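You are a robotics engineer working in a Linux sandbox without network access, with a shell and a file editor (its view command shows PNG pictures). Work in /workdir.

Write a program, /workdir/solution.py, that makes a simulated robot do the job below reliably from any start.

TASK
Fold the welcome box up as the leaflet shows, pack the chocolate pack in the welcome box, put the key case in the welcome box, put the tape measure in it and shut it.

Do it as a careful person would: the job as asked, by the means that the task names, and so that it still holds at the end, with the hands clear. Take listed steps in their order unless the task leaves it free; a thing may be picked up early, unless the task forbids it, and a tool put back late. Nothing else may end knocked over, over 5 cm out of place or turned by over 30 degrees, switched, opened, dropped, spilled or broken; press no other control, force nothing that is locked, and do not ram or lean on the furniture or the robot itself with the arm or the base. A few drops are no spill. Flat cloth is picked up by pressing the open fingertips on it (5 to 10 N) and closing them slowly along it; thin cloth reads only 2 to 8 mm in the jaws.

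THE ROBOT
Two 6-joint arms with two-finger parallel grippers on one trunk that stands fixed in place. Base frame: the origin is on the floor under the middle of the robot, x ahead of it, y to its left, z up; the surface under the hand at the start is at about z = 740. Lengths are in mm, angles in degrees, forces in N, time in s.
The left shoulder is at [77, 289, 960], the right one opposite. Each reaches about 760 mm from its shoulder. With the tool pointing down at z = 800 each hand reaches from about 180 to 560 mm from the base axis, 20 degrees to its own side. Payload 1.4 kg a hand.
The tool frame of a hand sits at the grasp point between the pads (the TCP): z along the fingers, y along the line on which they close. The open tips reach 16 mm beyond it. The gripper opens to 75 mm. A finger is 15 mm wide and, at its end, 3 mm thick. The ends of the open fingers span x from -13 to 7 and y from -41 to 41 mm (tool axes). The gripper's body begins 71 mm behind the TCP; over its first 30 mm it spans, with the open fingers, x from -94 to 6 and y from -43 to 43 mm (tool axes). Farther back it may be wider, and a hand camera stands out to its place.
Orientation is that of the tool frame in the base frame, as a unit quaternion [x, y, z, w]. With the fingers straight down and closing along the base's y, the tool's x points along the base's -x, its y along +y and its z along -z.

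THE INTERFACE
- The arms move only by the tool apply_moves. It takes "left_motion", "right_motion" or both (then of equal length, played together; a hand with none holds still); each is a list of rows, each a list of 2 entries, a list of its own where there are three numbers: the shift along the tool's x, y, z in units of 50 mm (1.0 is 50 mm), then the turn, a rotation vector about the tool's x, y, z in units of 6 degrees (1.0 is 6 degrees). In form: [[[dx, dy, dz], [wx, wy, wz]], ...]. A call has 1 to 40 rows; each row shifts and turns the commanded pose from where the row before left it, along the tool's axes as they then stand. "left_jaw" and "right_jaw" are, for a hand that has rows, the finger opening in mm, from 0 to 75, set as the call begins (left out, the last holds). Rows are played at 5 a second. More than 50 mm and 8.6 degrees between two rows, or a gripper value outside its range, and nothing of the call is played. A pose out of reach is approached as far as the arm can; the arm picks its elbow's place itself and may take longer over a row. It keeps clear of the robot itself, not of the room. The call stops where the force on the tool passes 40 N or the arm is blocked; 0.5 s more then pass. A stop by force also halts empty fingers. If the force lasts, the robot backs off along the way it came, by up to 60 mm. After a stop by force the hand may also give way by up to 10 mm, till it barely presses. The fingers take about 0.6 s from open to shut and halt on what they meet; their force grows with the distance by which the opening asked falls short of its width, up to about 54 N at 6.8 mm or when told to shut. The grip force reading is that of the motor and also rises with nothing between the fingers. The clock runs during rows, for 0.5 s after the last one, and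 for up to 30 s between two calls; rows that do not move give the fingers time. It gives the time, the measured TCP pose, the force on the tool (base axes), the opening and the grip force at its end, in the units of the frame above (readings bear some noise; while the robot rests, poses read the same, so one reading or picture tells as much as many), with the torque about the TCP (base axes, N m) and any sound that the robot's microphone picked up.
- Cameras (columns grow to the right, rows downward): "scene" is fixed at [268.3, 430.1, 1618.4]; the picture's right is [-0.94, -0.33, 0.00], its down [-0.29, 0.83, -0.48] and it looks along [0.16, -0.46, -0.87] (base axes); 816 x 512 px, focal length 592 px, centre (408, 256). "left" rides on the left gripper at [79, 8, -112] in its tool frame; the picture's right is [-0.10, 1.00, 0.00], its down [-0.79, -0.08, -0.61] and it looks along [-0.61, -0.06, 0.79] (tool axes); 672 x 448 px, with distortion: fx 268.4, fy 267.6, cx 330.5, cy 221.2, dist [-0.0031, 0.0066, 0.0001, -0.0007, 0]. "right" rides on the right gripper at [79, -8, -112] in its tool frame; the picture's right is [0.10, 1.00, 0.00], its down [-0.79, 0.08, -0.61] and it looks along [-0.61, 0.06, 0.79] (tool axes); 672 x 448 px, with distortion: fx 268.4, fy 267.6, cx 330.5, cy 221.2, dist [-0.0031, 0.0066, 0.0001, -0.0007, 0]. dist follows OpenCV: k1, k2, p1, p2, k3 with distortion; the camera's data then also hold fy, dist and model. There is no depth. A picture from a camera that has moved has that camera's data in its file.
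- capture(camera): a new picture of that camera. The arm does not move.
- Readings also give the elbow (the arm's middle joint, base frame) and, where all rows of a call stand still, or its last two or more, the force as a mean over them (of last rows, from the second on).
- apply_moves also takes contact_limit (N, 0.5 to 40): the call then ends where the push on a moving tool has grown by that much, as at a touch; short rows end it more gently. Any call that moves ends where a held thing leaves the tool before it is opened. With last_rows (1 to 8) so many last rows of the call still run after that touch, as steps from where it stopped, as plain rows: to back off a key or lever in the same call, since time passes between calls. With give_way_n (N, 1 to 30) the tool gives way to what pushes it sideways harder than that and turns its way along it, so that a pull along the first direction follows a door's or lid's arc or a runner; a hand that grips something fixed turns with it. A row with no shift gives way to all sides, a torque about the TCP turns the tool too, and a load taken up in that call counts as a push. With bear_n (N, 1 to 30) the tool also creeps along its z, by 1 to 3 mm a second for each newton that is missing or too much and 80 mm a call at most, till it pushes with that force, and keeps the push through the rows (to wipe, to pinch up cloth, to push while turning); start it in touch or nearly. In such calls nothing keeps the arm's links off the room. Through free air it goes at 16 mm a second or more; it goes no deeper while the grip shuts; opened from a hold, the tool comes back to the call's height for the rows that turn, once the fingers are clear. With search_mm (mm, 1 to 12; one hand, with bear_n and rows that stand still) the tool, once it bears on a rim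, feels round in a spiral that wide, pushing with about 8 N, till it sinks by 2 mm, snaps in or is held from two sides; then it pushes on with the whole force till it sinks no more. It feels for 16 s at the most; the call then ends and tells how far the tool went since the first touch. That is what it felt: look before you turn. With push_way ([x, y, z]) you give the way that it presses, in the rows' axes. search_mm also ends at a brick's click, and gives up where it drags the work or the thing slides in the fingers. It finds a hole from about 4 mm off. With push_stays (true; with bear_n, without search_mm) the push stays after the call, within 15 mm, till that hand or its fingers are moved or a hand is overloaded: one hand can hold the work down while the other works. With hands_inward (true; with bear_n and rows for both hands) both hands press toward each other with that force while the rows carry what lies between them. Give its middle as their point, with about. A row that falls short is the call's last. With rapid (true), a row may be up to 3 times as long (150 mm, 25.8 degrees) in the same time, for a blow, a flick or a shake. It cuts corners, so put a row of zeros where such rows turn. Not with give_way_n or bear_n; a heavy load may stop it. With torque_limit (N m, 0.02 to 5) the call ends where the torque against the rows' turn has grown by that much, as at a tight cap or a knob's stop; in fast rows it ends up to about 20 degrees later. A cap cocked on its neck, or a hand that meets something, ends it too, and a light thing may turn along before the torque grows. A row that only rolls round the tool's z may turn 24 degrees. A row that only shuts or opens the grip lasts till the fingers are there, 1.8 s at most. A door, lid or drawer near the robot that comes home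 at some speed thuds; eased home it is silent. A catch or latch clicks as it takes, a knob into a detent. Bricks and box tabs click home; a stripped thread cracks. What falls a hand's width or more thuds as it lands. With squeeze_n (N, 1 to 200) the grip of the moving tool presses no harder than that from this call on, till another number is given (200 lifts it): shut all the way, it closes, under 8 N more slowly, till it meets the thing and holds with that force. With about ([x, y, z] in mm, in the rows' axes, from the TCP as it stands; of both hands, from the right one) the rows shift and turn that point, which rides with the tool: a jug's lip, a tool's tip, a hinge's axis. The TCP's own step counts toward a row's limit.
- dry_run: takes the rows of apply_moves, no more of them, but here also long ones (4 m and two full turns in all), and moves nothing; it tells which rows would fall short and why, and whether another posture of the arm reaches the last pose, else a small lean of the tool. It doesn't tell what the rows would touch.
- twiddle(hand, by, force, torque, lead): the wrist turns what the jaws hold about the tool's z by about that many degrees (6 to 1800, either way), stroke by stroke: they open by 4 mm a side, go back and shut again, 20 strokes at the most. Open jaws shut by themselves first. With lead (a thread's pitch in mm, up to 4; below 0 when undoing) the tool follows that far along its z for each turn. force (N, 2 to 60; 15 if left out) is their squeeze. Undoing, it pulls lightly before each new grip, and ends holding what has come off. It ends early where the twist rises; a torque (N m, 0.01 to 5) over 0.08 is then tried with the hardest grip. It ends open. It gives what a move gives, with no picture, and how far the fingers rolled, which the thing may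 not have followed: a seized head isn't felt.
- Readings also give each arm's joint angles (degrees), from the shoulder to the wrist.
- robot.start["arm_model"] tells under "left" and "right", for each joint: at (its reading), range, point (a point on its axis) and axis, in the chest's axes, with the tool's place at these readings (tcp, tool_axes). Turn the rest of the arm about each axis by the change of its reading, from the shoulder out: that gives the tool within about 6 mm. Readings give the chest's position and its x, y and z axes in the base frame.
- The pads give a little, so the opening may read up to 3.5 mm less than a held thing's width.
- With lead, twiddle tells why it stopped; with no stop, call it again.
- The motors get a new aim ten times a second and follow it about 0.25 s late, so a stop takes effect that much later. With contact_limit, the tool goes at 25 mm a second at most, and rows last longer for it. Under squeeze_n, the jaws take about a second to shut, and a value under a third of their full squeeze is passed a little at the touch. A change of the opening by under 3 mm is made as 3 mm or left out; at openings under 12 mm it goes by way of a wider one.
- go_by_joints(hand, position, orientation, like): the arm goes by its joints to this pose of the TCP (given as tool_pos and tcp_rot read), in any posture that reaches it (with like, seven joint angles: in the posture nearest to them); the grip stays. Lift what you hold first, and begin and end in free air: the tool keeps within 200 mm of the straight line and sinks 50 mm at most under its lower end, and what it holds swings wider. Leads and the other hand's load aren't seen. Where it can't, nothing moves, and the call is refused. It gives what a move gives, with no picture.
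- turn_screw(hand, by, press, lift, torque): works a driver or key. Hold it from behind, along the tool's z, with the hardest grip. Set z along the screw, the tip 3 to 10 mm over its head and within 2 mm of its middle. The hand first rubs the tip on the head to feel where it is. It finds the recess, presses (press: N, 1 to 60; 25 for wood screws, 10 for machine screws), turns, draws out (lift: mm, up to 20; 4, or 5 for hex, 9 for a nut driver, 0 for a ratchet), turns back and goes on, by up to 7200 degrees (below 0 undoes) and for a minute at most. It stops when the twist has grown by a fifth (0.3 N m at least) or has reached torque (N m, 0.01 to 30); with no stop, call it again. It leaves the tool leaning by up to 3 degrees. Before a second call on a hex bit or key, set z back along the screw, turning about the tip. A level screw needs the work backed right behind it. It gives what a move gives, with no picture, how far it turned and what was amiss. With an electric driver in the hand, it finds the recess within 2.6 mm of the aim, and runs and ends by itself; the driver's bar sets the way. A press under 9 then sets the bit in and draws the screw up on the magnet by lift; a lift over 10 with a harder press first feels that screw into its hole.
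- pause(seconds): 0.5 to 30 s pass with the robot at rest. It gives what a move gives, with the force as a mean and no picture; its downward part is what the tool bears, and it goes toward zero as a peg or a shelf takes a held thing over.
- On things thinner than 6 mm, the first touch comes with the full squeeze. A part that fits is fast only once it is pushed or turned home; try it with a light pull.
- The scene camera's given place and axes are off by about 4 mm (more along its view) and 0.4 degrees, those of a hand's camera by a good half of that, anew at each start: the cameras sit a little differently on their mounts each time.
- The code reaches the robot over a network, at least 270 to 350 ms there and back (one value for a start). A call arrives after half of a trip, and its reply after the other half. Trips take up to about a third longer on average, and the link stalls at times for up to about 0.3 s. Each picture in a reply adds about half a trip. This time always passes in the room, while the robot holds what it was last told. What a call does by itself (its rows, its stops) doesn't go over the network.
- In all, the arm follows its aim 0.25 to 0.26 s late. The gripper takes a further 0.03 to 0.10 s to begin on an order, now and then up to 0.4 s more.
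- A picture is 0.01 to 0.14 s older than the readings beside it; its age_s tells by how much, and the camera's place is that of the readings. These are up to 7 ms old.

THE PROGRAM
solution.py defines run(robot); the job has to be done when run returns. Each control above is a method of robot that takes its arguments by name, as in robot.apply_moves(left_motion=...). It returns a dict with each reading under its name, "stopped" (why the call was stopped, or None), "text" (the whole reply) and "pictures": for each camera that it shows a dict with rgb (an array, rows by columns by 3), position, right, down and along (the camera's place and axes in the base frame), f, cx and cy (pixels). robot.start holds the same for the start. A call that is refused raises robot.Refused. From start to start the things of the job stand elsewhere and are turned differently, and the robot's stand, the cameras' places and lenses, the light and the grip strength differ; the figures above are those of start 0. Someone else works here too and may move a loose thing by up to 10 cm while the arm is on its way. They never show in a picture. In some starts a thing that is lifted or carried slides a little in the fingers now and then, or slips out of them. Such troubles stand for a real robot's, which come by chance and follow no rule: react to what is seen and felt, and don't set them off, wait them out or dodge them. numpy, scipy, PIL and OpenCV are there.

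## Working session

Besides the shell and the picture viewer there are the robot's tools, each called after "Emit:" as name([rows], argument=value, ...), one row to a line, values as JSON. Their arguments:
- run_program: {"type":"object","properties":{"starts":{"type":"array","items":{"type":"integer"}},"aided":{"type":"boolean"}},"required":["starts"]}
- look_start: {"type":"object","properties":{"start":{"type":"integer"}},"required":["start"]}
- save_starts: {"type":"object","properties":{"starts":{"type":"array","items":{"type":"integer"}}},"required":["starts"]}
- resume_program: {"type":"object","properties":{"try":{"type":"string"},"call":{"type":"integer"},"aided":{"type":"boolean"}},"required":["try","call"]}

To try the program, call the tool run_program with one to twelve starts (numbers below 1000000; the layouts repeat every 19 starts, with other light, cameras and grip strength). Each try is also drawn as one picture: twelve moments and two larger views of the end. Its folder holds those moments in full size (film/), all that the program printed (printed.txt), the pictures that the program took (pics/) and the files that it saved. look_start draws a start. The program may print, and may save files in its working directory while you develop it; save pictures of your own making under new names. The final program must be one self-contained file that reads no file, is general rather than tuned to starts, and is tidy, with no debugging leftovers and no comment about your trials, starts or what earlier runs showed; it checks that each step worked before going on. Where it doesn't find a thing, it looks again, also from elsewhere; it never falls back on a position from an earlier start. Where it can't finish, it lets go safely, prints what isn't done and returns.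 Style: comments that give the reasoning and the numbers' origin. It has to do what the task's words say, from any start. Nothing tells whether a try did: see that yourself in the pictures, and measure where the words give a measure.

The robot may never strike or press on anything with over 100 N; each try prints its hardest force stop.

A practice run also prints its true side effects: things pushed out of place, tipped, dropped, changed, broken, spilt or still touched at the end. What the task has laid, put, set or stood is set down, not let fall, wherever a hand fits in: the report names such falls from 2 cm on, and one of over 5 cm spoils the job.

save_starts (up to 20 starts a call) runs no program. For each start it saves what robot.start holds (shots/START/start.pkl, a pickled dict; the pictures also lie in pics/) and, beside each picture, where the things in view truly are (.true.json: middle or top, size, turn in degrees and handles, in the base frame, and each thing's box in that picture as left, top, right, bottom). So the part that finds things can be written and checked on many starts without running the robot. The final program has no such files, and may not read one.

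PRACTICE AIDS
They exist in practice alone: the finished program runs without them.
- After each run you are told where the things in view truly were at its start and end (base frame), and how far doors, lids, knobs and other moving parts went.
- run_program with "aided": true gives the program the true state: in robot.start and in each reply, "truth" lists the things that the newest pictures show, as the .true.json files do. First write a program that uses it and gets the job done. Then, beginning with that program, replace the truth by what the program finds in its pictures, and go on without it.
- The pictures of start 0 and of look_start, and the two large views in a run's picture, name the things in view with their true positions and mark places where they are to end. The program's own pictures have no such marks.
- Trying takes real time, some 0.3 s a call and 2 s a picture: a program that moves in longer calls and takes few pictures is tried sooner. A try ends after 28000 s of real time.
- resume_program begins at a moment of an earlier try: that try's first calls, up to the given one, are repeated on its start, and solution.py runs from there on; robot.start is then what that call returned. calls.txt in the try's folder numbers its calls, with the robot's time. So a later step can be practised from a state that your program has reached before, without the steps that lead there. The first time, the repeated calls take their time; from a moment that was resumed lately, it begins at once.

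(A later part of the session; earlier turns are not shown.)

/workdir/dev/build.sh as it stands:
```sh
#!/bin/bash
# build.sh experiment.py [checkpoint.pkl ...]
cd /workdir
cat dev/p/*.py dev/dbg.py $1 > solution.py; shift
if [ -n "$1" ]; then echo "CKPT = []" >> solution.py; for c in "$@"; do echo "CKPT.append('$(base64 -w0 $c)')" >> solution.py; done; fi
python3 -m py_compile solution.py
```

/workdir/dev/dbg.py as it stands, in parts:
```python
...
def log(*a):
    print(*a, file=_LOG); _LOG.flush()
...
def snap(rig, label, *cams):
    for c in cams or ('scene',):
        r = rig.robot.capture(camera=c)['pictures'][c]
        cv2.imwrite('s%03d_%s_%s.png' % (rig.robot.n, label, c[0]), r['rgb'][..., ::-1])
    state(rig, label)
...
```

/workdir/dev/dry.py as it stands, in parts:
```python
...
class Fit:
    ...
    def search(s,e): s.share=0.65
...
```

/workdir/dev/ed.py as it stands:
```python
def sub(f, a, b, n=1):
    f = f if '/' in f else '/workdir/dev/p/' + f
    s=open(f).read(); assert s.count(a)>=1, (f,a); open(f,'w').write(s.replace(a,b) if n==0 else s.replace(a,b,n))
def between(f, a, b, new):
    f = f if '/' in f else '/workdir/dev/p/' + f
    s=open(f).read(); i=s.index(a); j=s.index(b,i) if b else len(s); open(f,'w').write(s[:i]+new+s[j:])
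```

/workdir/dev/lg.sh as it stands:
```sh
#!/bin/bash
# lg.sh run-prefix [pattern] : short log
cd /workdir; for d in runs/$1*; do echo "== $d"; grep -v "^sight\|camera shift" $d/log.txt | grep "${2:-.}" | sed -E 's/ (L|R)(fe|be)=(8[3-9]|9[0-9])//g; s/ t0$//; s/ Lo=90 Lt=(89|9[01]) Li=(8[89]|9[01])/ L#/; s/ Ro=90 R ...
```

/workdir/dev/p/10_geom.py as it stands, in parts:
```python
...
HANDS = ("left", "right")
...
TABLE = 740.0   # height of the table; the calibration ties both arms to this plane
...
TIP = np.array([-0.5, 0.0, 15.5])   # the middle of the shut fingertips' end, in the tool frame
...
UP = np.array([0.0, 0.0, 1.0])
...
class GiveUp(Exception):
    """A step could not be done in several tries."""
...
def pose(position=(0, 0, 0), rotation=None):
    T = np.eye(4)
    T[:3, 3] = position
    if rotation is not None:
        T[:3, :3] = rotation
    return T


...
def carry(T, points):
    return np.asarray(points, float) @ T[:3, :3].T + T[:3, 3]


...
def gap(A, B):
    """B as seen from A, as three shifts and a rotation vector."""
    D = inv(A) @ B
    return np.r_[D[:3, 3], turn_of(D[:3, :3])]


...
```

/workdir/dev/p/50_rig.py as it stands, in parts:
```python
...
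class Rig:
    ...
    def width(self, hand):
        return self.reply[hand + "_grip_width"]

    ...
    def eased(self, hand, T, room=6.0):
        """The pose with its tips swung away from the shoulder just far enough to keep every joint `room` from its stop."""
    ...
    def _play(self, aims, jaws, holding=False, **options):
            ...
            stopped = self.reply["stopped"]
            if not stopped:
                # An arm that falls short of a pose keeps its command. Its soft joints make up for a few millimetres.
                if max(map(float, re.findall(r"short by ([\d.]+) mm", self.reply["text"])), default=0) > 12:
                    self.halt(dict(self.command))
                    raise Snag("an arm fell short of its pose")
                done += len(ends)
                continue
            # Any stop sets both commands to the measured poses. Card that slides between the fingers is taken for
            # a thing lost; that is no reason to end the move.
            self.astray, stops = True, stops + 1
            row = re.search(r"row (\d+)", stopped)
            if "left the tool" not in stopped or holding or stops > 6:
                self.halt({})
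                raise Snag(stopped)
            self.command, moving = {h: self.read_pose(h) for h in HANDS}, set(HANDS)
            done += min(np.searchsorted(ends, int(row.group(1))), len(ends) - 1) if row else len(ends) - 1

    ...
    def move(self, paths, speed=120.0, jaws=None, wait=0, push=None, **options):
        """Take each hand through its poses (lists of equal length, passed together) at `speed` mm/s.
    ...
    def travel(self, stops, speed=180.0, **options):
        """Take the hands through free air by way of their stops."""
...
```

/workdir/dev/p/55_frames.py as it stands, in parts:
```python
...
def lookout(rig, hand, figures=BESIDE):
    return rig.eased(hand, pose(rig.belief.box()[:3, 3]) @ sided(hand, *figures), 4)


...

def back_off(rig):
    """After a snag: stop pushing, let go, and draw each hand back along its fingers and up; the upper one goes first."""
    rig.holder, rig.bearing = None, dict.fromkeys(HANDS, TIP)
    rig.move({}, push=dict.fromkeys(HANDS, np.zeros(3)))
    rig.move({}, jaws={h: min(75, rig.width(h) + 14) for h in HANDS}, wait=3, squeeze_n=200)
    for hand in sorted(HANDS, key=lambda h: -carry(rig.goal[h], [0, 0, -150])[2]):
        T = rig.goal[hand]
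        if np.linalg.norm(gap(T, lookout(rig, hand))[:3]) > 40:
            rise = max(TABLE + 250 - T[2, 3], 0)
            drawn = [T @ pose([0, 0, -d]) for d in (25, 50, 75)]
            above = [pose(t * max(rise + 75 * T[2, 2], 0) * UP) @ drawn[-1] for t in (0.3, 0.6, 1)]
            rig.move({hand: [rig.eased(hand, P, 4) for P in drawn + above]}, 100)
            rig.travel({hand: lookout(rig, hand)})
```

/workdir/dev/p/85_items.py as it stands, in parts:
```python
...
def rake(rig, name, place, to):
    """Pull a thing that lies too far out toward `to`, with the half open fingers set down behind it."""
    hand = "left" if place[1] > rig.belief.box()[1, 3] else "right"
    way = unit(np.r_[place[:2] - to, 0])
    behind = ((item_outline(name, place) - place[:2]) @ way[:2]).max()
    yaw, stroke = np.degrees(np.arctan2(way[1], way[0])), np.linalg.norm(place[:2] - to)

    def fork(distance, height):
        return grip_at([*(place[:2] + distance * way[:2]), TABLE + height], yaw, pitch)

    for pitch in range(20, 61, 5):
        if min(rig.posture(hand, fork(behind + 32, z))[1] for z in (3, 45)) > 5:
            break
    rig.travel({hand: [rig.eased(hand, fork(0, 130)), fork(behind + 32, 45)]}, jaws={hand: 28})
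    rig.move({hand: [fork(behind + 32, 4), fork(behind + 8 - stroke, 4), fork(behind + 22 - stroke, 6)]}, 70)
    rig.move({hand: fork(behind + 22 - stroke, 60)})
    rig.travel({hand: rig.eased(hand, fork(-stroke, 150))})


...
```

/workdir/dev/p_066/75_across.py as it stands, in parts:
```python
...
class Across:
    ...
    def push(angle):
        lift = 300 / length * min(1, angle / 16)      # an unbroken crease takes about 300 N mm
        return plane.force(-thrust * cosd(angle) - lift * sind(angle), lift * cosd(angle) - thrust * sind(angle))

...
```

```bash
cd /workdir; dev/lg.sh 077_start4 . 200 | tail -42; dev/lg.sh 077_start16 . 200 | head -24
```

```text
#113 over L (16,26,2) d(0,2,1) F(-0.9,-0.1,-22.8) R (-20,25,27) d(-10,1,1) F(8.6,-0.8,-7.1) H(-1,2,25) | F=139 B=83 lid=-9 Lfe=-7 Lbe=-10 Rfe=-7 Rbe=-10 box 392,15 y87
#114 firmer L (15,26,2) d(-1,2,1) F(-1.3,-0.4,-21.5) R (-20,25,24) d(-10,1,-1) F(9.4,-0.5,-10.6) H(0,2,24) | F=142 B=83 lid=-9 Lfe=-13 Lbe=-10 Rfe=-13 Rbe=-10 box 392,15 y87
#115 held L (15,26,2) d(-1,2,1) F(-1.4,-0.3,-21.6) R (-19,25,24) d(-9,1,-1) F(8.7,-0.5,-10.1) H(-2,2,25) | F=143 B=83 lid=-9 Lfe=-17 Lbe=-10 Rfe=-17 Rbe=-10 box 392,15 y87
#122 seen 2v q0.99 err (-0.1,-0.7,0.0)  | F=85 B=83 lid=-9 tuck=-2 Lfe=-6 Lbe=-10 Rfe=-6 Rbe=-10 box 392,15 y87
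>> setting the box straight
#125 pinch 2.5 R (-64,-30,50) d(-1,0,-0) F(0.5,0.0,-1.4) | F=85 B=82 lid=-8 tuck=-2 Lfe=-6 Rfe=-6 Rbe=-10 box 392,13 y87
#131 seen 2v q0.96 err (-0.3,-0.6,-0.0)  | tuck=-2 Lfe=-6 Lbe=-10 Rfe=-6 box 398,5 y18
>> setting the box straight
#134 pinch 2.5 L (-63,30,47) d(0,0,-3) F(-0.1,0.3,1.0) | F=84 B=76 lid=-8 Lfe=-6 Lbe=-10 Rfe=-6 box 397,5 y18
#140 seen 2v q0.96 err (-0.1,-0.3,-0.6)  | Lfe=-6 Lbe=-10 Rfe=-6 box 402,3 y2
>> folding the left ears in
#147 ear L (42,71,20) d(2,1,0) F(0.8,-0.6,-0.6) H(1,1,20) | F=84 B=70 Lfe=-6 Lbe=147 Rfe=-6 Rbe=-10 box 402,3 y2
#151 ear L (-39,72,14) d(-5,-1,-3) F(-1.4,-0.4,-0.1) H(-2,0,19) | F=78 B=70 Lfe=148 Rfe=-6 Rbe=-10 box 403,0 y2
#162 seen 4v q0.93 err (-1.0,-0.5,0.2)  | F=78 lid=-8 tuck=-2 Rfe=-6 Rbe=-10 box 403,0 y2
>> folding the right ears in
#170 ear R (43,-74,17) d(2,-4,-5) F(1.7,2.0,-0.1) H(-2,1,20) | F=78 B=73 Rfe=-6 Rbe=145 box 403,0 y2
#174 ear R (-39,-75,16) d(-4,-2,-3) F(-1.5,2.2,-1.1) H(-4,1,21) | F=77 B=73 Rfe=149 box 403,2 y2
#185 seen 4v q0.95 err (-0.6,-1.2,-0.2)  | lid=-8 tuck=-2 box 403,2 y2
>> setting the walls upright
#189 pinch 2.5 2.0 L (-71,50,49) d(-1,-2,-1) F(-1.0,2.6,2.8) R (95,-112,107) d(-2,1,-1) F(0.3,0.5,-1.4) | F=76 B=68 lid=-4 Rw=23 box 401,5,743 y1 t1
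#191 upright L (-58,51,47) d(1,-1,-4) F(-0.5,1.8,-2.7) R (48,-111,112) d(-5,1,-2) F(1.7,1.0,-1.1) | F=91 B=91 lid=-4 Rw=23 box 402,4 y2
#198 seen 2v q0.95 err (-0.3,-0.1,-0.2)  | Rw=10 box 402,6 y2
>> rolling the left side wall
#209 thrust L (-3,224,3) d(1,-5,1) F(0.7,-5.7,2.3) H(0,-1,17) | F=85 B=86 box 402,6 y2
#210 lifted L (-4,210,54) d(0,-10,5) F(0.4,-5.0,0.3) H(0,-3,18) | F=85 B=86 Lo=2 Lt=21 Li=17 box 402,6 y2
#212 let go L (-5,250,51) d(-1,-1,-1) F(-0.4,0.3,0.6) H(1,0,18) | F=85 B=86 lid=-6 Lt=7 Li=4 Rw=10 box 402,6 y2
#214 under L (-4,212,36) d(0,-1,-1) F(-0.5,1.1,1.1) H(0,0,19) | F=85 B=86 Lo=3 Lt=9 Li=6 box 402,6 y2
#215 pinch 2.0 L (-3,217,34) d(1,-2,0) F(-2.0,1.6,0.5) H(0,1,18) | F=85 B=86 Lo=6 Lt=15 Li=12 box 402,6 y2
#216 swung L (-5,109,122) d(-1,1,-0) F(0.1,-1.5,5.1) H(0,0,18) | F=85 B=86 Lo=88 Lt=2 Li=-6 box 402,7 y2
#222 behind L (-5,215,54) d(-1,-2,-0) F(-1.2,1.0,0.2) H(1,2,17) | F=85 B=86 Lo=48 Lt=7 Li=-1 box 402,7 y2
#223 roll L (-6,111,100) d(-2,-2,1) F(-0.9,0.2,0.3) H(1,1,17) | F=85 B=86 Lo=90 Lt=17 Li=7 box 402,7 y2
#224 roll L (-5,87,79) d(-1,-5,-1) F(-1.0,1.1,-0.7) H(0,2,16) | F=85 B=86 Lo=90 Lt=54 Li=14 box 402,7 y2
#225 roll 90 L (-6,81,68) d(-2,0,-4) F(-0.6,-0.3,-0.0) H(0,1,18) | F=85 B=86 Lo=90 Lt=76 Li=13 box 402,7 y2
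#226 roll 105 L (-3,76,59) d(-5,-4,-3) F(0.8,-0.2,-2.3) H(0,0,17) | F=85 B=86 Lo=90 Lt=91 Li=12 box 402,7 y2
#227 roll 120 L (3,77,50) d(-8,-4,-4) F(1.9,-0.3,-3.5) H(0,1,16) | F=85 B=86 Lo=90 Lt=97 Li=20 box 402,7 y2
#228 roll 135 L (13,81,37) d(-9,-3,-6) F(1.9,-0.3,-4.3) H(1,0,17) | F=86 B=86 Lo=90 Lt=98 Li=37 box 402,7 y2
#229 roll 150 L (23,89,25) d(-11,1,-8) F(3.2,-1.0,-5.5) H(0,1,18) | F=86 B=86 Lo=90 Lt=98 Li=56 box 403,6 y2
   #231 STOP row 2 (right hand): the force on the tool passed its limit at 40 N [0.3, 0.0, 0.9] [-1.1, -0.4, 1.0]
SNAG stopped in row 2 (right hand): the force on the tool passed its limit at 40 N
#249 seen 7v q0.24? err (68.9,19.1,-1.4) F-5 B-19 lid+92 Lo+40 Lt+31 Li+46 Rfe-51 Rbe-94 Ro+28 Rt+33 Ri+7 | F=85 Lo=50 Lt=55 Li=48 Rfe=72 Rt=1 Ri=1 Rw=10 box 400,26,799 y-6 t78
GAVE UP GiveUp('finding the box again')
end F=85 Lo=50 Lt=55 Li=48 Rfe=72 Rt=1 Ri=1 Rw=10 box 400,26,799 y-6 t78 t 596.1
== runs/077_start16
blank [442. -40.   9.] 0.6616987897803676
gauge [-0.3  3.3 -0.3]
   #39 left chocolate pack fit 0.95 at (458,-361,10) err (-1,18,1)
   #40 scene chocolate pack fit 0.96 at (464,-378,10) err (5,1,-0)
   #40 scene key case fit 0.79 at (685,242,44) err (0,1,2)
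   #42 left key case fit 0.88 at (680,242,41) err (-5,1,-1)
   #42 left tape measure fit 0.92 at (433,343,56) err (-4,-1,0)
>> moving the key case aside
   #47 left chocolate pack fit 0.89 at (462,-340,4) err (2,39,-6)
   #47 left key case fit 0.84 at (684,246,38) err (-2,5,-4)
   #52 left chocolate pack fit 0.86 at (462,-335,8) err (2,44,-1)
   #52 left key case fit 0.84 at (685,246,42) err (0,5,1)
   #57 left chocolate pack fit 0.89 at (461,-337,4) err (1,42,-6)
   #57 left key case fit 0.83 at (685,246,44) err (0,5,2)
   #62 left chocolate pack fit 0.90 at (461,-338,7) err (2,41,-3)
   #62 left key case fit 0.83 at (683,246,38) err (-2,5,-4)
   #62 left tape measure fit 0.45 at (304,-287,54) err (-133,-632,-2)
   #67 left chocolate pack fit 0.91 at (462,-338,8) err (2,40,-2)
   #67 left key case fit 0.84 at (686,247,44) err (0,6,3)
   #72 left chocolate pack fit 0.89 at (462,-339,5) err (2,40,-5)
   #72 left key case fit 0.83 at (685,247,46) err (-1,6,4)
SNAG the key case could not be reached
   #79 left chocolate pack fit 0.92 at (461,-374,9) err (1,5,-1)
```

```bash
cd /workdir; cat dev/p/80_walls.py
```

```text
# ---------------------------------------------------------------- the walls

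# Folded card keeps about 0.58 of the greatest angle at which it was held, once it has been held for three times its
# creep time of 4 s. So a wall that is to stand upright has to be bent almost flat and kept there.
SET_TIME = 12.0


def crosswise(rig):
    """The planes across the back and the front crease while the box stands turned, each worked by the hand on its side."""
    behind = "left" if place_of(rig.belief.box())[2] > 0 else "right"
    return Across(rig, behind, (1, 0)), Across(rig, OTHER[behind], (-1, 0), -24)


def overbend(rig, plane, stations, moment, pitch):
    """Push the front or back wall over with shut fingertips, let it take its set and ease it back."""
    hand = plane.hand
    poses, pushes = plane.arc(HALF_DEPTH, stations, moment, pitch)
    rig.move({hand: poses}, 100, push={hand: pushes})
    state(rig, 'over')  # dev
    # From 135 degrees on the ears' roots wedge against the side flaps; another 4 N take the wall to about 145.
    rig.move({}, push={hand: pushes[-1] + 4 * unit(pushes[-1])})
    state(rig, 'firmer')  # dev
    rig.wait(SET_TIME)
    state(rig, 'held')  # dev
    poses, pushes = plane.arc(HALF_DEPTH, [stations[-1], (120, 55, 42), (66, 55, 30)], 0, pitch)
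    rig.move({hand: poses}, 120, push={hand: pushes})


def fold_back(rig):
    """Fold the back wall up: first by the lid's far end, then right over with the fingertips."""
    back, front = crosswise(rig)
    far, near = back.hand, front.hand
    holder = Across(rig, near, (-1, 0))
    rig.travel({near: holder.at(14, 60, 45)}, jaws={near: 0})
    rig.move({near: holder.at(14, 12, 45)})
    rig.hold_down(near, holder.at(14, 1, 45, outer=3), 20)
    if rig.angles["back"] < 38:
        radius, angle = take_flap(rig, back, HALF_DEPTH, WALL + LID + TUCK, "tuck", 8, 29)
        rig.angles["back"] = 48
        swing_flap(rig, back, HALF_DEPTH, radius, [angle, 35, 60, 88, 96], 340)
        state(rig, 'swung')  # dev
        rig.wait(7)
        swing_flap(rig, back, HALF_DEPTH, radius, [96, 88, 60, 56])
        rig.move({}, jaws={far: 30}, wait=2)
        rig.move({far: back.polar(HALF_DEPTH, radius + 55, 54, 54, 12)})
    begin = max(30, rig.angles["back"] - 20)
    rig.travel({far: [back.at(315, 150, 42, 10), back.at(270, 55, 28, 10)]}, jaws={far: 0})
    rig.move({far: back.arc(HALF_DEPTH, [(begin - 1, 55, 28), (begin, 55, 28)], 0, 10)[0]}, 140)
    state(rig, 'behind')  # dev
    rig.angles.update(back=85, lid=-3)
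    stations = [(55, 55, 28), (80, 55, 32), (100, 55, 42), (135, 55, 52), (158, 53, 58)]
    overbend(rig, back, [(begin, 55, 28)] + [s for s in stations if s[0] > begin], 340, 10)
    rig.let_up()
    rig.move({far: [back.at(170, 70, 34, 10), back.at(240, 130, 50, 10)], near: [holder.at(30, 25, 45), holder.at(120, 120, 55)]}, 160)
    rig.belief.box_moved(5, 3)


def fold_front(rig):
    """Fold the front wall up. It is too short to be lifted by its edge, so the blank is tipped back by its lid first."""
    back, front = crosswise(rig)
    far, near = back.hand, front.hand
    holder = Across(rig, far, (1, 0), -24)
    rig.travel({near: [front.at(165, 50, 32), front.at(150, 5, 30)]}, jaws={near: 0})
    if rig.angles["front"] < 20:
        radius, angle = take_flap(rig, back, HALF_DEPTH, WALL + LID + TUCK, "tuck", 8, 29)
        swing_flap(rig, back, HALF_DEPTH, radius, [angle, angle - 28])
        state(rig, 'tipped')  # dev
        begin = 14
        rig.move({near: front.at(114, 4, 30)}, 80)
        swing_flap(rig, back, HALF_DEPTH, radius, [angle - 28, angle - 4])
        rig.move({}, jaws={far: 30}, wait=2)
        rig.move({far: rig.eased(far, back.polar(HALF_DEPTH, radius + 50, angle - 4, angle - 4, 12))})
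        state(rig, 'let go')  # dev
    else:
        begin = rig.angles["front"] - 12
        rig.move({near: front.arc(HALF_DEPTH, [(begin - 1, 55, 30), (begin, 55, 30)], 0)[0]}, 80)
        rig.travel({far: rig.eased(far, holder.at(170, 275, 70, 10))})
    inward = [rig.eased(far, T) for T in (holder.at(25, 275, 80, 10), holder.at(10, 140, 86, 5))] + [holder.at(14, 12, 84, 5)]
    rig.move({far: inward}, 160, jaws={far: 0})
    rig.hold_down(far, holder.at(16, 1, 83, 5), 22)
    state(rig, 'hold')  # dev
    rig.angles["front"] = 85
    stations = [(40, 55, 30), (75, 55, 32), (100, 55, 40), (158, 55, 42)]
    overbend(rig, front, [(begin, 55, 30)] + [s for s in stations if s[0] > begin], 240, 0)
    rig.let_up()
    rig.move({near: [front.at(135, 60, 40), front.at(170, 120, 65)]}, 160)
    rig.move({far: inward[::-1] + [rig.eased(far, holder.at(200, 275, 75, 10))]}, 160)
    rig.belief.box_moved(4, 2)


def fold_ears(rig, hand):
    """Fold in the ears on one side that stand out, while the other hand holds the floor down."""
    other = OTHER[hand]

    def holder(v, z):
        return rig.belief.box() @ pose([5, 0, z], turn([0, -12, 0])) @ sided(other, (0, v, 0), -90, 20)

    def behind_ear(wall, angle, pitch, elevation, radius=38.0):
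        """The tips 5 mm behind the ear, low on it so that the hand passes under the lid's wing; and the push there."""
        P = panel_poses({wall: rig.angles[wall], f"left {wall} ear": angle})[f"left {wall} ear"]
        up = HALF_DEPTH + np.interp(angle, [90, 130], [18, 13])
        point = carry(P, [up if wall == "back" else -up, 100 + radius, CARD / 2 - 5])
        return inbox(rig, hand, point, 0, pitch, elevation), (box_vector(rig, hand, 2.2 * P[:3, 2]) - 0.5 * UP) * (angle > 0)

    rig.travel({other: holder(25, 110)}, jaws={other: 0})
    rig.move({other: holder(25, 12)}, 140)
    rig.hold_down(other, holder(25, 3), 18)
    rig.travel({hand: inbox(rig, hand, (0, 225, 70), 0, 5, 45)}, jaws={hand: 0})
    for wall, way in (("back", 1), ("front", -1)):
        name = f"{hand} {wall} ear"
        if rig.angles[name] >= EAR_IN:
            continue
        angles = [min(rig.angles[name], 0) - 22, -10, 10, 30, 50, 70, 90, 110, 130, 150 if way > 0 else 143]
        # Behind the back ear the hand has to lean forward as it comes round, to stay off the back wall.
        leans = [(np.interp(a, [30, 90, 150], [0, 20, 32]), np.interp(a, [30, 150], [38, 32])) if way > 0 else (0, 42) for a in angles]
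        poses, pushes = zip(*[behind_ear(wall, a, *lean) for a, lean in zip(angles, leans)])
        behind = abs(carry(inv(rig.belief.box()) @ poses[0], TIP)[0]) + 12
        rig.move({hand: [inbox(rig, hand, (85 * way, 205, 45), 0, 0, 40), inbox(rig, hand, (behind * way, 172, 22), 0, 0, 40), poses[0]]}, 160)
        rig.angles[name] = 92
        rig.move({hand: list(poses[1:])}, 120, push={hand: pushes[1:]})
        state(rig, 'ear', [hand])  # dev
        rig.wait(8)
        path = [*poses[-2:4:-1], behind_ear(wall, 60, *leans[5], 70)[0], inbox(rig, hand, (0, 205, 55), 0, 8, 42)]
        rig.move({hand: path}, 160, push={hand: np.zeros((len(path), 3))})
    rig.let_up()
    rig.move({other: [holder(25, 20), holder(25, 120)]}, 160)
    rig.move({hand: inbox(rig, hand, (-20, 230, 120), -20, 10, 65)}, 160)
    rig.belief.box_moved(4, 2)


def square_walls(rig, hand):
    """Folding the ears leaves both walls leaning out, and the ears then stand too high for the side walls to roll over.

    One hand sets the front wall upright and keeps it so; the other brings the back wall forward by the lid's wing."""
    other = OTHER[hand]
    front, back, lid = (rig.angles[name] for name in ("front", "back", "lid"))
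    wing = rig.angles[hand + " wing"] + 8
    rig.travel({other: on_front(rig, other, front, 110), hand: on_wing(rig, hand, wing, lid, back, 90, 70)}, jaws={other: 36, hand: 50})
    rig.move({other: on_front(rig, other, front), hand: on_wing(rig, hand, wing, lid, back)}, 80)
    rig.move({}, jaws=dict.fromkeys(HANDS, 0), wait=4)
    state(rig, 'pinch %.1f %.1f' % (rig.width('left'), rig.width('right')))  # dev
    if min(rig.width(h) for h in HANDS) < 1:
        raise Snag("the fingers missed the front wall or the wing")
    rig.angles.update(front=85, back=85, lid=lid + 2)
    rig.move({other: on_front(rig, other, 91)}, 60, push={other: -5 * UP})
    rig.move({hand: [on_wing(rig, hand, wing, *angles) for angles in np.linspace([lid, back], [lid + 5, 93], 4)[1:]]}, 80)
    state(rig, 'upright')  # dev
    rig.wait(2)
    rig.move({other: on_front(rig, other, 87), hand: on_wing(rig, hand, wing, lid + 3, 87)}, 60, push={other: np.zeros(3)})
    rig.move({}, jaws=dict.fromkeys(HANDS, 30), wait=2)
    rig.move({other: on_front(rig, other, 87, 110), hand: on_wing(rig, hand, wing, lid + 3, 87, 90, 70)})
    rig.belief.box_moved(4, 2)


def rolled(rig, hand):
    return rig.angles[hand + " top"] + rig.angles[hand + " inner"]


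def roll_side(rig, hand):
    """Fold the outer side wall up and roll its inner wall over the ears."""
    plane = Across(rig, hand, (0, SIDE[hand]), -4)

    def behind_inner(outer, roll, opening=70.0, off=3.0):
        """The inner finger just behind the inner wall, which is rolled by `roll` from the outer one; and the wall's normal.

        The hand leans more and more to the front, to stay off the lid's wing and the other hand."""
        P = panel_poses({"left outer": outer, "left top": roll / 2, "left inner": roll / 2})["left inner"]
        point = carry(P, [0, 227, CARD / 2 - off])
        elevation = np.interp(outer + roll, [50, 70, 100, 145, 175, 205, 220], [36, 38, 49, 55, 73, 88, 90])
        pitch = np.interp(outer + roll, [50, 145, 210, 240], [22, 30, 37, 44])
        return plane.at(*point[1:], elevation, pitch, -opening / 2), plane.force(*P[1:3, 2])

    outer, roll = rig.angles[hand + " outer"], rolled(rig, hand)
    if outer < 35 and roll < 45:
        radius, angle = take_flap(rig, plane, HALF_WIDTH, SIDE_FLAP, hand + " inner", 7, 18)
        rig.angles[hand + " outer"], outer, roll = 47, 47, 6
        swing_flap(rig, plane, HALF_WIDTH, radius, [angle, 35, 60, 88], 200)
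        state(rig, 'swung', [hand])  # dev
        rig.wait(5)
        swing_flap(rig, plane, HALF_WIDTH, radius, [88, 60, 56])
        rig.move({}, jaws={hand: 30}, wait=1)
        rig.move({hand: plane.polar(HALF_WIDTH, 170, 56, 56, 12)})
    rig.angles.update({hand + " outer": 52, hand + " top": 45, hand + " inner": 40})
    if roll < 45:
        # The inner finger raises the flap and rolls it over.
        entry = behind_inner(outer - 7, roll)[0]
        rig.travel({hand: rig.eased(hand, entry @ pose([0, 0, -55]))}, jaws={hand: 70})
        rig.move({hand: entry})
        state(rig, 'behind', [hand])  # dev
        for stations, force in ((((55, 12), (68, 18), (80, 22), (87, 30)), 1.5), (((86, 45), (86, 60), (86, 75)), 3)):
            poses, normals = zip(*[behind_inner(max(o, outer), max(r, roll + 5)) for o, r in stations])
            rig.move({hand: list(poses)}, 80, push={hand: force * np.array(normals)})
            state(rig, 'roll', [hand])  # dev
    else:
        # A flap that has sprung back half rolled would only roll further, so the outer finger raises it. Pictures hardly
        # tell how far it has sprung back, so the finger starts below the 50 degrees at which it comes to rest.
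        angles = np.linspace(min(outer, 50) - 14, 90, 6)
        poses = [plane.at(HALF_WIDTH + 55 * cosd(a) + 3 * sind(a), 55 * sind(a), 34, 22, 35) for a in angles]
        rig.travel({hand: rig.eased(hand, poses[0] @ pose([0, 0, -55]))}, jaws={hand: 70})
        rig.move({hand: poses}, 80, push={hand: plane.force(-2.5, 0)})
        state(rig, 'raised', [hand])  # dev
    # The outer finger ends up behind the outer wall and keeps it upright.
    for roll, opening, u in ((90, 60, 0), (105, 57, 6), (120, 53, 15), (135, 45, 26), (150, 35, 38)):
        rig.move({hand: pose(box_vector(rig, hand, (u, 0, 0))) @ behind_inner(89, roll, opening)[0]}, 60, jaws={hand: opening}, push={hand: plane.force(-1, -2.5)})
        state(rig, 'roll %d' % roll, [hand])  # dev
        if rig.tip(hand)[2] > carry(rig.goal[hand], TIP)[2] + 12:
            raise Snag("the inner wall is caught on an ear")
    rig.angles.update({hand + " outer": 90, hand + " top": 86, hand + " inner": 94})


def floor_holder(rig, hand, z):
    """Shut fingertips over the floor at the hand's own end of the box, leaning to the front, away from the lid."""
    return inbox(rig, hand, (-5, 57, z), 0, 25, 82)


def fold_side(rig, hand):
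    """Roll one side wall over and lock it, while the other hand holds the floor down."""
    other, rig.rolling = OTHER[hand], hand
    rig.travel({other: floor_holder(rig, other, 110)}, jaws={other: 0})
    rig.move({other: floor_holder(rig, other, 15)}, 140)
    rig.hold_down(other, floor_holder(rig, other, 5), 18)
    if rig.clicks[hand]:      # one tab is home already and keeps the wall rolled
        rig.travel({hand: astride(rig, hand, 94, 105)}, jaws={hand: 40})
        rig.move({hand: astride(rig, hand, 92, 36)}, 80)
    else:
        roll_side(rig, hand)
    lock_side(rig, hand)
    rig.let_up()
    rig.move({other: [floor_holder(rig, other, z) for z in (30, 120)]}, 140)
    rig.belief.box_moved(4, 2)


def astride(rig, hand, v, z):
    """The jaws astride the side wall and leaning along it, so that the palm can press on its top."""
    return inbox(rig, hand, (34, v, z), 0, 45)


def lock_side(rig, hand):
    """Seat the inner wall's two tabs in the floor.

    They scrape over the floor to their slots as the jaws close on the doubled wall, which is 9.3 mm thick. A hard squeeze
    would then hold the inner wall up, so the jaws are only just closed to that width, again and again, while the palm bears
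    on the wall's top. It takes 24 N there to bring the tabs right home."""
    rig.move({hand: astride(rig, hand, 92, 28)}, 60, jaws={hand: 28}, push={hand: np.zeros(3), OTHER[hand]: -12 * UP})
    rig.bearing[hand] = PALM
    for v, opening in ((95, 22), (98, 17), (99, 13)):
        rig.move({hand: astride(rig, hand, v, 24)}, 60, jaws={hand: opening}, wait=1)
    for newtons, opening in ((0, 9), (10, 9), (12, 8), (16, 9), (16, 8.5), (20, 9), (0, 7), (20, 8), (24, 9), (24, 8.5)):
        rig.move({hand: astride(rig, hand, 99, 18 if newtons else 21)}, push={hand: -newtons * UP})
        rig.move({}, jaws={hand: opening}, wait=7)
        state(rig, 'squeezed %d %.1f %.0f' % (newtons, rig.width(hand), rig.reply[hand + '_grip_force']), [hand])  # dev
        rig.move({}, jaws={hand: 14}, wait=2)
        if rig.locked(hand):
            break
    rig.move({hand: astride(rig, hand, 99, 18)}, push={hand: -26 * UP}, wait=3)
    state(rig, 'pressed', [hand])  # dev
    for opening in (9, 16):
        rig.move({}, jaws={hand: opening}, wait=4)
    state(rig, 'pressed', [hand])  # dev
    rig.move({}, push={hand: np.zeros(3)})
    rig.bearing[hand] = TIP
    rig.move({hand: [astride(rig, hand, 100, 45), inbox(rig, hand, (10, 105, 110), 0, 30)]}, 100)
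```

View /workdir/runs/077_start4/film.png

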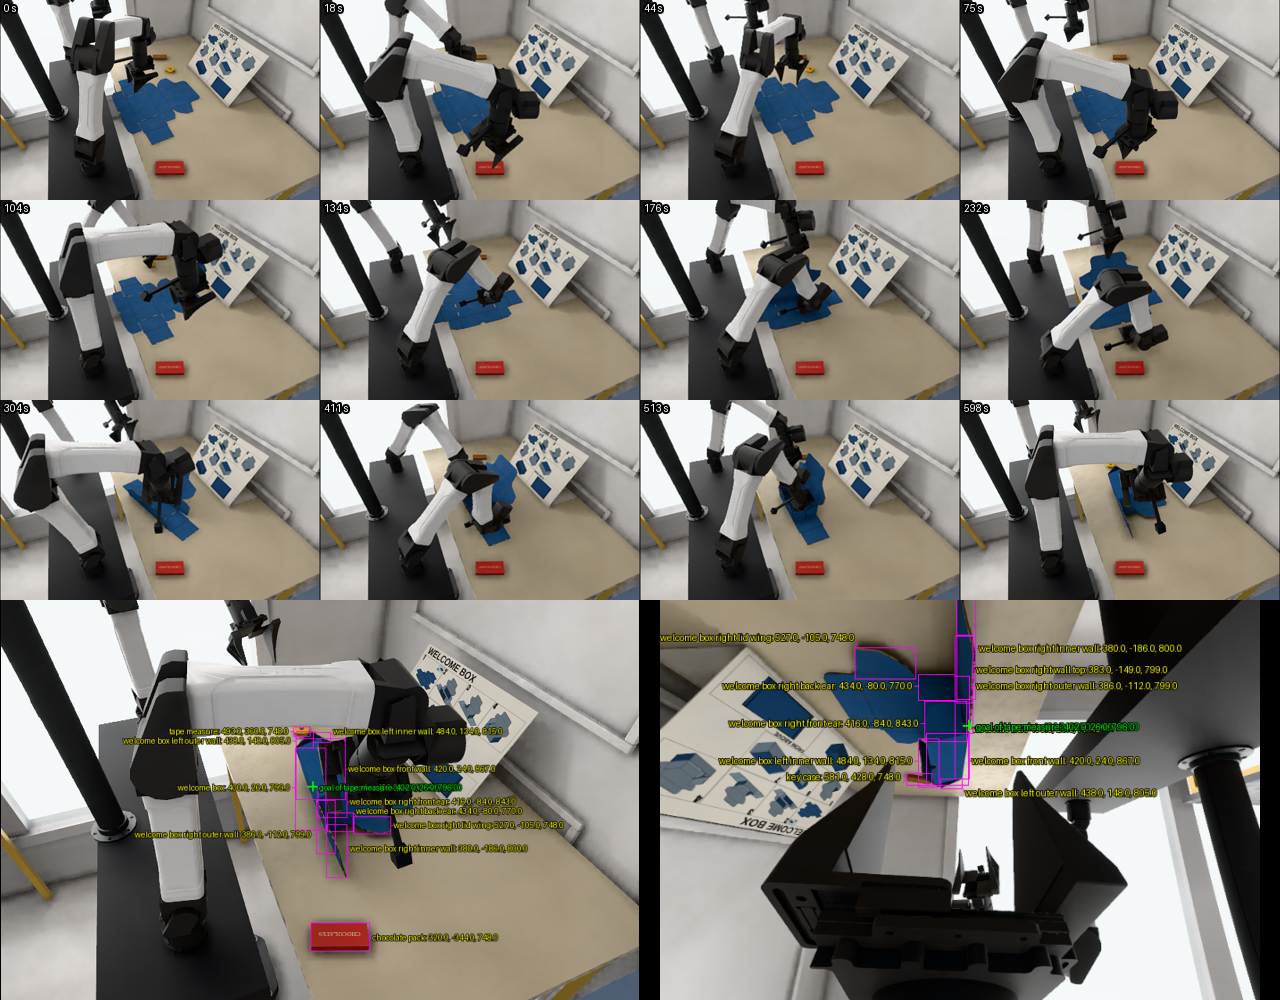

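```bash
cd /workdir; sed -n '226,240p' runs/077_start4/calls.txt | cut -c1-200; sed -n '42,49p' runs/077_start16/calls.txt | cut -c1-200; ls runs/077_start16/ runs/077_start4 | tr '\n' ' '
```

```text
226 529.6 s apply_moves
227 530.8 s apply_moves
228 532.1 s apply_moves
229 533.4 s apply_moves
230 534.7 s apply_moves
231 536.2 s apply_moves
232 537.4 s apply_moves
233 539.2 s apply_moves
234 543.3 s apply_moves
235 546.7 s apply_moves
236 550.8 s apply_moves
237 554.1 s apply_moves
238 556.8 s apply_moves
239 557.9 s go_by_joints
240 558.9 s go_by_joints
42 77.6 s capture
43 82.8 s apply_moves
44 89.3 s apply_moves
45 90.8 s apply_moves
46 93.1 s apply_moves
47 93.5 s capture
48 98.5 s apply_moves
49 105.0 s apply_moves
runs/077_start16/: calls.txt ck_042.pkl ck_079.pkl ck_114.pkl ck_149.pkl film film.png log.txt pics printed.txt solution.py  runs/077_start4: calls.txt ck_042.pkl ck_058.pkl ck_069.pkl ck_100.pkl ck_122.pkl ck_131.pkl ck_140.pkl ck_163.pkl ck_186.pkl ck_198.pkl d069_box.pkl d100_box.pkl d122_box.pkl d131_box.pkl d140_box.pkl d162_box.pkl d185_box.pkl d198_box.pkl d249_box.pkl film film.png log.txt pics printed.txt solution.py 
```

```bash
cd /workdir; cat > solution.py <<'EOF'
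import cv2, numpy as np
def run(robot):
    f=open('log.txt','w')
    def show(r):
        print({k:r[k] for k in r if k.startswith(('left_','right_','stopped','heard')) and 'joint' not in k and 'elbow' not in k},file=f)
        print({t['name'][12:]:round(t['now']) for t in r.get('truth') or [] if 'now' in t},[(t['centre'],t['yaw'],t.get('tilt')) for t in r.get('truth') or [] if t['name']=='welcome box'],file=f)
    show(robot.start)
    for c in ('scene','left','right'):
        r=robot.capture(camera=c); cv2.imwrite(c+'.png',r['pictures'][c]['rgb'][...,::-1])
    show(r)
    show(robot.pause(seconds=0.5))
    f.close()
EOF
```

```text
(no output)
```

Emit:
resume_program(try="077_start4", call=230, aided=true)

```text
start 4: the program ran to its end; ended at 538 s after 4 calls; force stops 0; side effects: welcome box is still touched; welcome box left side is still touched; welcome box left inner is still touched; picture: runs/078_start4/film.png
truly, at the start (base frame, mm): welcome box middle [330.0, 34.0, 741.0], turned -86.0 degrees; chocolate pack middle [320.0, -344.0, 748.0], turned 159.0 degrees; welcome box inside top [334.0, 35.0, 743.0], turned -86.0 degrees; key case middle [581.0, 428.0, 748.0], turned -20.0 degrees; tape measure middle [587.0, 266.0, 748.0], turned -149.0 degrees; welcome box right front ear middle [247.0, -98.0, 741.0], turned to -0.0 degrees (shut 90.0, open 0.0); welcome box front wall middle [237.0, 28.0, 741.0], turned to -0.0 degrees (shut 90.0, open 0.0); welcome box right outer wall middle [340.0, -103.0, 741.0], turned to -0.0 degrees (shut 90.0, open 0.0); welcome box right wall top middle [343.0, -141.0, 741.0], turned to 0.0 degrees (shut 90.0, open 0.0); welcome box right inner wall middle [345.0, -178.0,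 741.0], turned to 0.0 degrees (shut 90.0, open 0.0); welcome box right back ear middle [431.0, -85.0, 741.0], turned to 0.0 degrees (shut 90.0, open 0.0); welcome box back wall middle [423.0, 41.0, 741.0], turned to -0.0 degrees (shut 90.0, open 0.0); welcome box left front ear middle [229.0, 154.0, 741.0], turned to -0.0 degrees (shut 90.0, open 0.0); welcome box left outer wall middle [320.0, 172.0, 741.0], turned to -0.0 degrees (shut 90.0, open 0.0); welcome box left back ear middle [413.0, 167.0, 741.0], turned to 0.0 degrees (shut 90.0, open 0.0); welcome box right lid wing middle [524.0, -70.0, 741.0], turned to 0.0 degrees (shut 90.0, open 0.0)
truly, at the end (base frame, mm): welcome box middle [403.0, 6.0, 741.0], turned -89.0 degrees; chocolate pack middle [320.0, -344.0, 748.0], turned 159.0 degrees; key case middle [581.0, 428.0, 748.0], turned -20.0 degrees; tape measure middle [493.0, 360.0, 748.0], turned 157.0 degrees; welcome box left inner wall middle [401.0, 92.0, 777.0], turned to 62.4 degrees (shut 90.0, open 0.0); welcome box left outer wall middle [400.0, 110.0, 776.0], turned to 90.1 degrees (shut 90.0, open 0.0); welcome box left wall top middle [400.0, 106.0, 810.0], turned to 98.1 degrees (shut 90.0, open 0.0); welcome box right front ear middle [370.0, -95.0, 776.0], turned to 88.9 degrees (shut 90.0, open 0.0); welcome box left front ear middle [365.0, 105.0, 776.0], turned to 89.7 degrees (shut 90.0, open 0.0); welcome box right back ear middle [441.0, -95.0, 776.0], turned to 85.8 degrees (shut 90.0, open 0.0); welcome box front wall middle [341.0, 5.0, 776.0], turned to 85.9 degrees (shut 90.0, open 0.0); welcome box right outer wall middle [406.0, -132.0, 742.0], turned to 0.1 degrees (shut 90.0, open 0.0); welcome box back wall middle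 [464.0, 8.0, 776.0], turned to 85.9 degrees (shut 90.0, open 0.0); welcome box left lid wing middle [474.0, 126.0, 867.0], turned to -0.0 degrees (shut 90.0, open 0.0); welcome box right wall top middle [407.0, -169.0, 742.0], turned to 0.2 degrees (shut 90.0, open 0.0); welcome box lid middle [477.0, 8.0, 867.0], turned to -5.7 degrees (shut 90.0, open 0.0)
truly, parts that move: welcome box right front ear turns from 90 (shut) to 0 (open) degrees: -0 at the start, -17.3 to 150.1 on the way, 88.9 at the end; welcome box front wall turns from 90 (shut) to 0 (open) degrees: -0 at the start, -0 to 142.7 on the way, 85.9 at the end; welcome box right outer wall turns from 90 (shut) to 0 (open) degrees: -0 at the start, -0 to 0.3 on the way, 0.1 at the end; welcome box right wall top turns from 90 (shut) to 0 (open) degrees: 0 at the start, 0 to 0.2 on the way, 0.2 at the end; welcome box right inner wall turns from 90 (shut) to 0 (open) degrees: 0 at the start, 0 to 0 on the way, 0 at the end; welcome box right back ear turns from 90 (shut) to 0 (open) degrees: 0 at the start, -27.9 to 144.8 on the way, 85.8 at the end; welcome box back wall turns from 90 (shut) to 0 (open) degrees: -0 at the start, -0 to 146.7 on the way, 85.9 at the end; welcome box left front ear turns from 90 (shut) to 0 (open) degrees: -0 at the start, -17.3 to 148.6 on the way, 89.7 at the end
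```

```bash
cd /workdir; cut -c1-700 runs/078*/log.txt; python3 -c "
import cv2,numpy as np,glob
d=glob.glob('runs/078*')[0]
cv2.imwrite('/tmp/a.png',np.hstack([cv2.imread(d+'/'+c+'.png')[:448,:672] for c in ('scene','left','right')]))"
```

```text
{'stopped': None, 'left_tool_pos': [418.2, 107.8, 764.9], 'left_tcp_rot': [-0.037, 0.941, 0.007, 0.337], 'left_force': [-4.0, -0.2, 2.7], 'left_torque': [-0.04, 0.03, 0.04], 'left_grip_width': 26.5, 'left_grip_force': 3.5, 'right_tool_pos': [386.0, -51.2, 763.0], 'right_tcp_rot': [0.023, 0.97, 0.095, 0.224], 'right_force': [-0.6, 0.3, 13.2], 'right_torque': [-0.01, -0.05, 0.0], 'right_grip_width': 0.0, 'right_grip_force': 40.1}
{'left inner wall': 62, 'left outer wall': 90, 'left back ear': 90, 'left wall top': 98, 'right front ear': 89, 'left front ear': 90, 'right back ear': 86, 'front wall': 86, 'right outer wall': 0, 'back wall': 86, 'left lid wing': 0} [([403.0, 6.0, 741.0], -89.0, 0)]
{'stopped': None}
{'left inner wall': 62, 'left outer wall': 90, 'left wall top': 98, 'right front ear': 89, 'left front ear': 90, 'right back ear': 86, 'front wall': 86, 'right outer wall': 0, 'back wall': 86, 'left lid wing': 0, 'right wall top': 0, 'lid': -6} [([403.0, 6.0, 741.0], -89.0, 0)]
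{'stopped': None, 'left_tool_pos': [418.2, 107.7, 764.9], 'left_tcp_rot': [-0.037, 0.941, 0.007, 0.337], 'left_force': [-2.6, 0.3, 3.6], 'left_mean force': [-3.26, 0.04, 3.59], 'left_torque': [-0.01, 0.01, 0.02], 'left_grip_width': 26.5, 'left_grip_force': 3.0, 'right_tool_pos': [386.1, -51.1, 763.1], 'right_tcp_rot': [0.023, 0.97, 0.095, 0.224], 'right_force': [-0.2, 0.6, 13.3], 'right_mean force': [-0.36, 0.45, 13.18], 'right_torque': [0.0, -0.01, 0.03], 'right_grip_width': 0.0, 'right_grip_force': 40.2}
{'left inner wall': 62, 'left outer wall': 90, 'left wall top': 98, 'right front ear': 89, 'left front ear': 90, 'right back ear': 86, 'front wall': 86, 'right outer wall': 0, 'back wall': 86, 'left lid wing': 0, 'right wall top': 0, 'lid': -6} [([403.0, 6.0, 741.0], -89.0, 0)]
```

View /tmp/a.png

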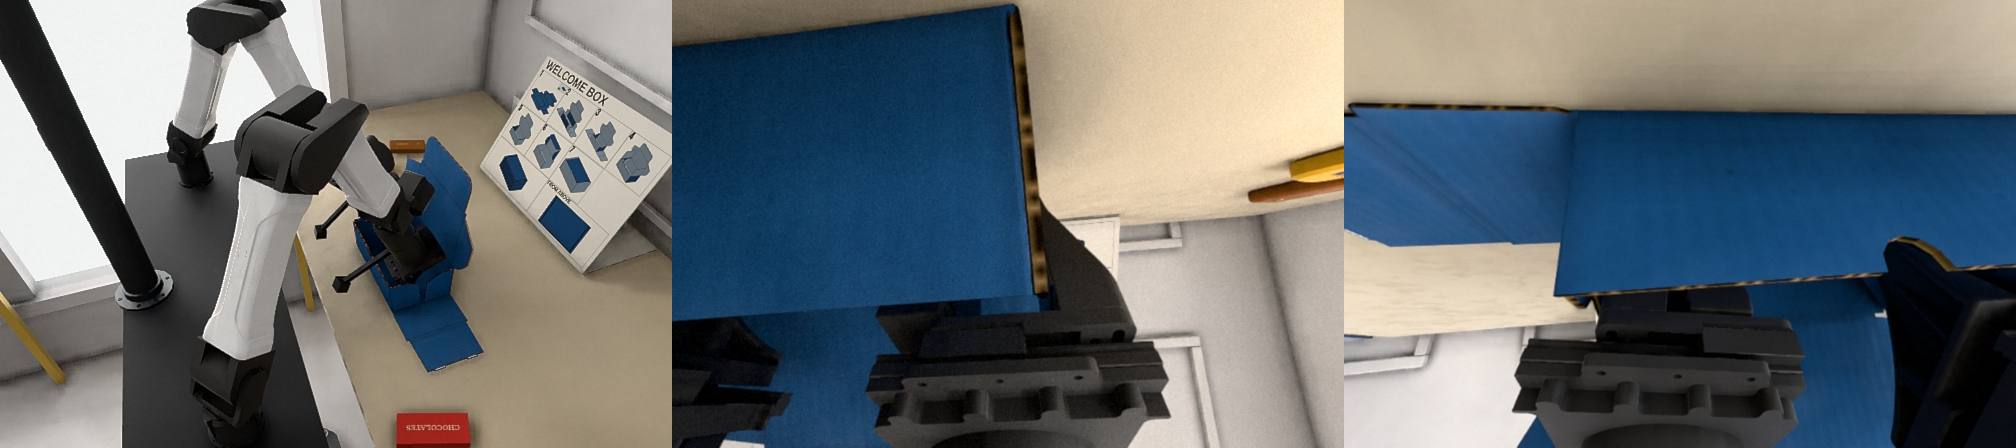

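```bash
cd /workdir; cat > /tmp/new.py <<'EOF'
import sys; sys.path.insert(0,'dev')
from ed import *
sub('50_rig.py','''            # Any stop sets both commands to the measured poses. Card that slides between the fingers is taken for
            # a thing lost; that is no reason to end the move.
            self.astray, stops = True, stops + 1
            row = re.search(r"row (\\d+)", stopped)
            if "left the tool" not in stopped or holding or stops > 6:
''','''            # Any stop sets both commands to the measured poses. Two kinds are no reason to end the move: card that slides
            # between the fingers is taken for a thing lost, and a hand that bears on the box feels every jolt of the card.
            self.astray, stops = True, stops + 1
            row = re.search(r"row (\\d+)", stopped)
            slid = "left the tool" in stopped and not holding and stops <= 6
            jolted = "force" in stopped and stops <= 2 and any(f"({h} hand)" in stopped and self.push[h][2] < -8 for h in HANDS)
            if not slid and not jolted:
''')
between('55_frames.py','def back_off(rig):',None,'''def back_off(rig):
    """After a snag: let go, and draw each hand back along its fingers and up.

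    The upper hand goes first. One that holds the box down goes last, or the other might take the light box along."""
    holder, rig.holder, rig.bearing = rig.holder, None, dict.fromkeys(HANDS, TIP)
    rig.move({}, push={hand: -14 * UP * (hand == holder) for hand in HANDS})
    rig.move({}, jaws={h: min(75, rig.width(h) + 14) for h in HANDS if h != holder}, wait=3, squeeze_n=200)
    for hand in sorted(HANDS, key=lambda h: (h == holder, -carry(rig.goal[h], [0, 0, -150])[2])):
        if hand == holder:
            rig.move({}, push={hand: np.zeros(3)})
        T = rig.goal[hand]
        if np.linalg.norm(gap(T, lookout(rig, hand))[:3]) > 40:
            rise = max(TABLE + 250 - T[2, 3], 0)
            drawn = [T @ pose([0, 0, -d]) for d in (25, 50, 75)]
            above = [pose(t * max(rise + 75 * T[2, 2], 0) * UP) @ drawn[-1] for t in (0.3, 0.6, 1)]
            rig.move({hand: [rig.eased(hand, P, 4) for P in drawn + above]}, 100)
            rig.travel({hand: lookout(rig, hand)})
''')
sub('85_items.py','''    rig.move({hand: [fork(behind + 32, 4), fork(behind + 8 - stroke, 4), fork(behind + 22 - stroke, 6)]}, 70)
''','''    log('rake', place, to, pitch, behind); snap(rig, 'r0', hand, 'scene')  # dev
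    rig.move({hand: fork(behind + 32, 4)}, 70); snap(rig, 'r1', hand, 'scene')  # dev
    rig.move({hand: fork(behind - 20, 4)}, 70); snap(rig, 'r2', hand, 'scene'); raise GiveUp()  # dev
    rig.move({hand: [fork(behind + 32, 4), fork(behind + 8 - stroke, 4), fork(behind + 22 - stroke, 6)]}, 70)
''')
EOF
python3 /tmp/new.py; dev/build.sh dev/stub.py runs/077_start16/ck_042.pkl; grep -n "def resting" -A12 dev/p/*.py
```

```text
dev/p/70_slide.py:5:def resting(point, rotation, opening=0.0):
dev/p/70_slide.py-6-    """The tool pose whose lowest fingertip corner is at the height of `point`, the tips' middle right above it."""
dev/p/70_slide.py-7-    T = tip_at(point, rotation)
dev/p/70_slide.py-8-    T[2, 3] += 5.5 * abs(rotation[2, 0]) + (3 + opening / 2) * abs(rotation[2, 1])
dev/p/70_slide.py-9-    return T
dev/p/70_slide.py-10-
dev/p/70_slide.py-11-
dev/p/70_slide.py-12-def needed_pitch(hand, point):
dev/p/70_slide.py-13-    """Straight down, a hand reaches 480 mm from its shoulder; leaning gains 4 mm a degree. This keeps 50 mm in hand."""
dev/p/70_slide.py-14-    return max(0.0, (np.hypot(point[0] - 60, point[1] - 300 * SIDE[hand]) - 430) / 4)
dev/p/70_slide.py-15-
dev/p/70_slide.py-16-
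dev/p/70_slide.py-17-def swing_places(start, goal):
```

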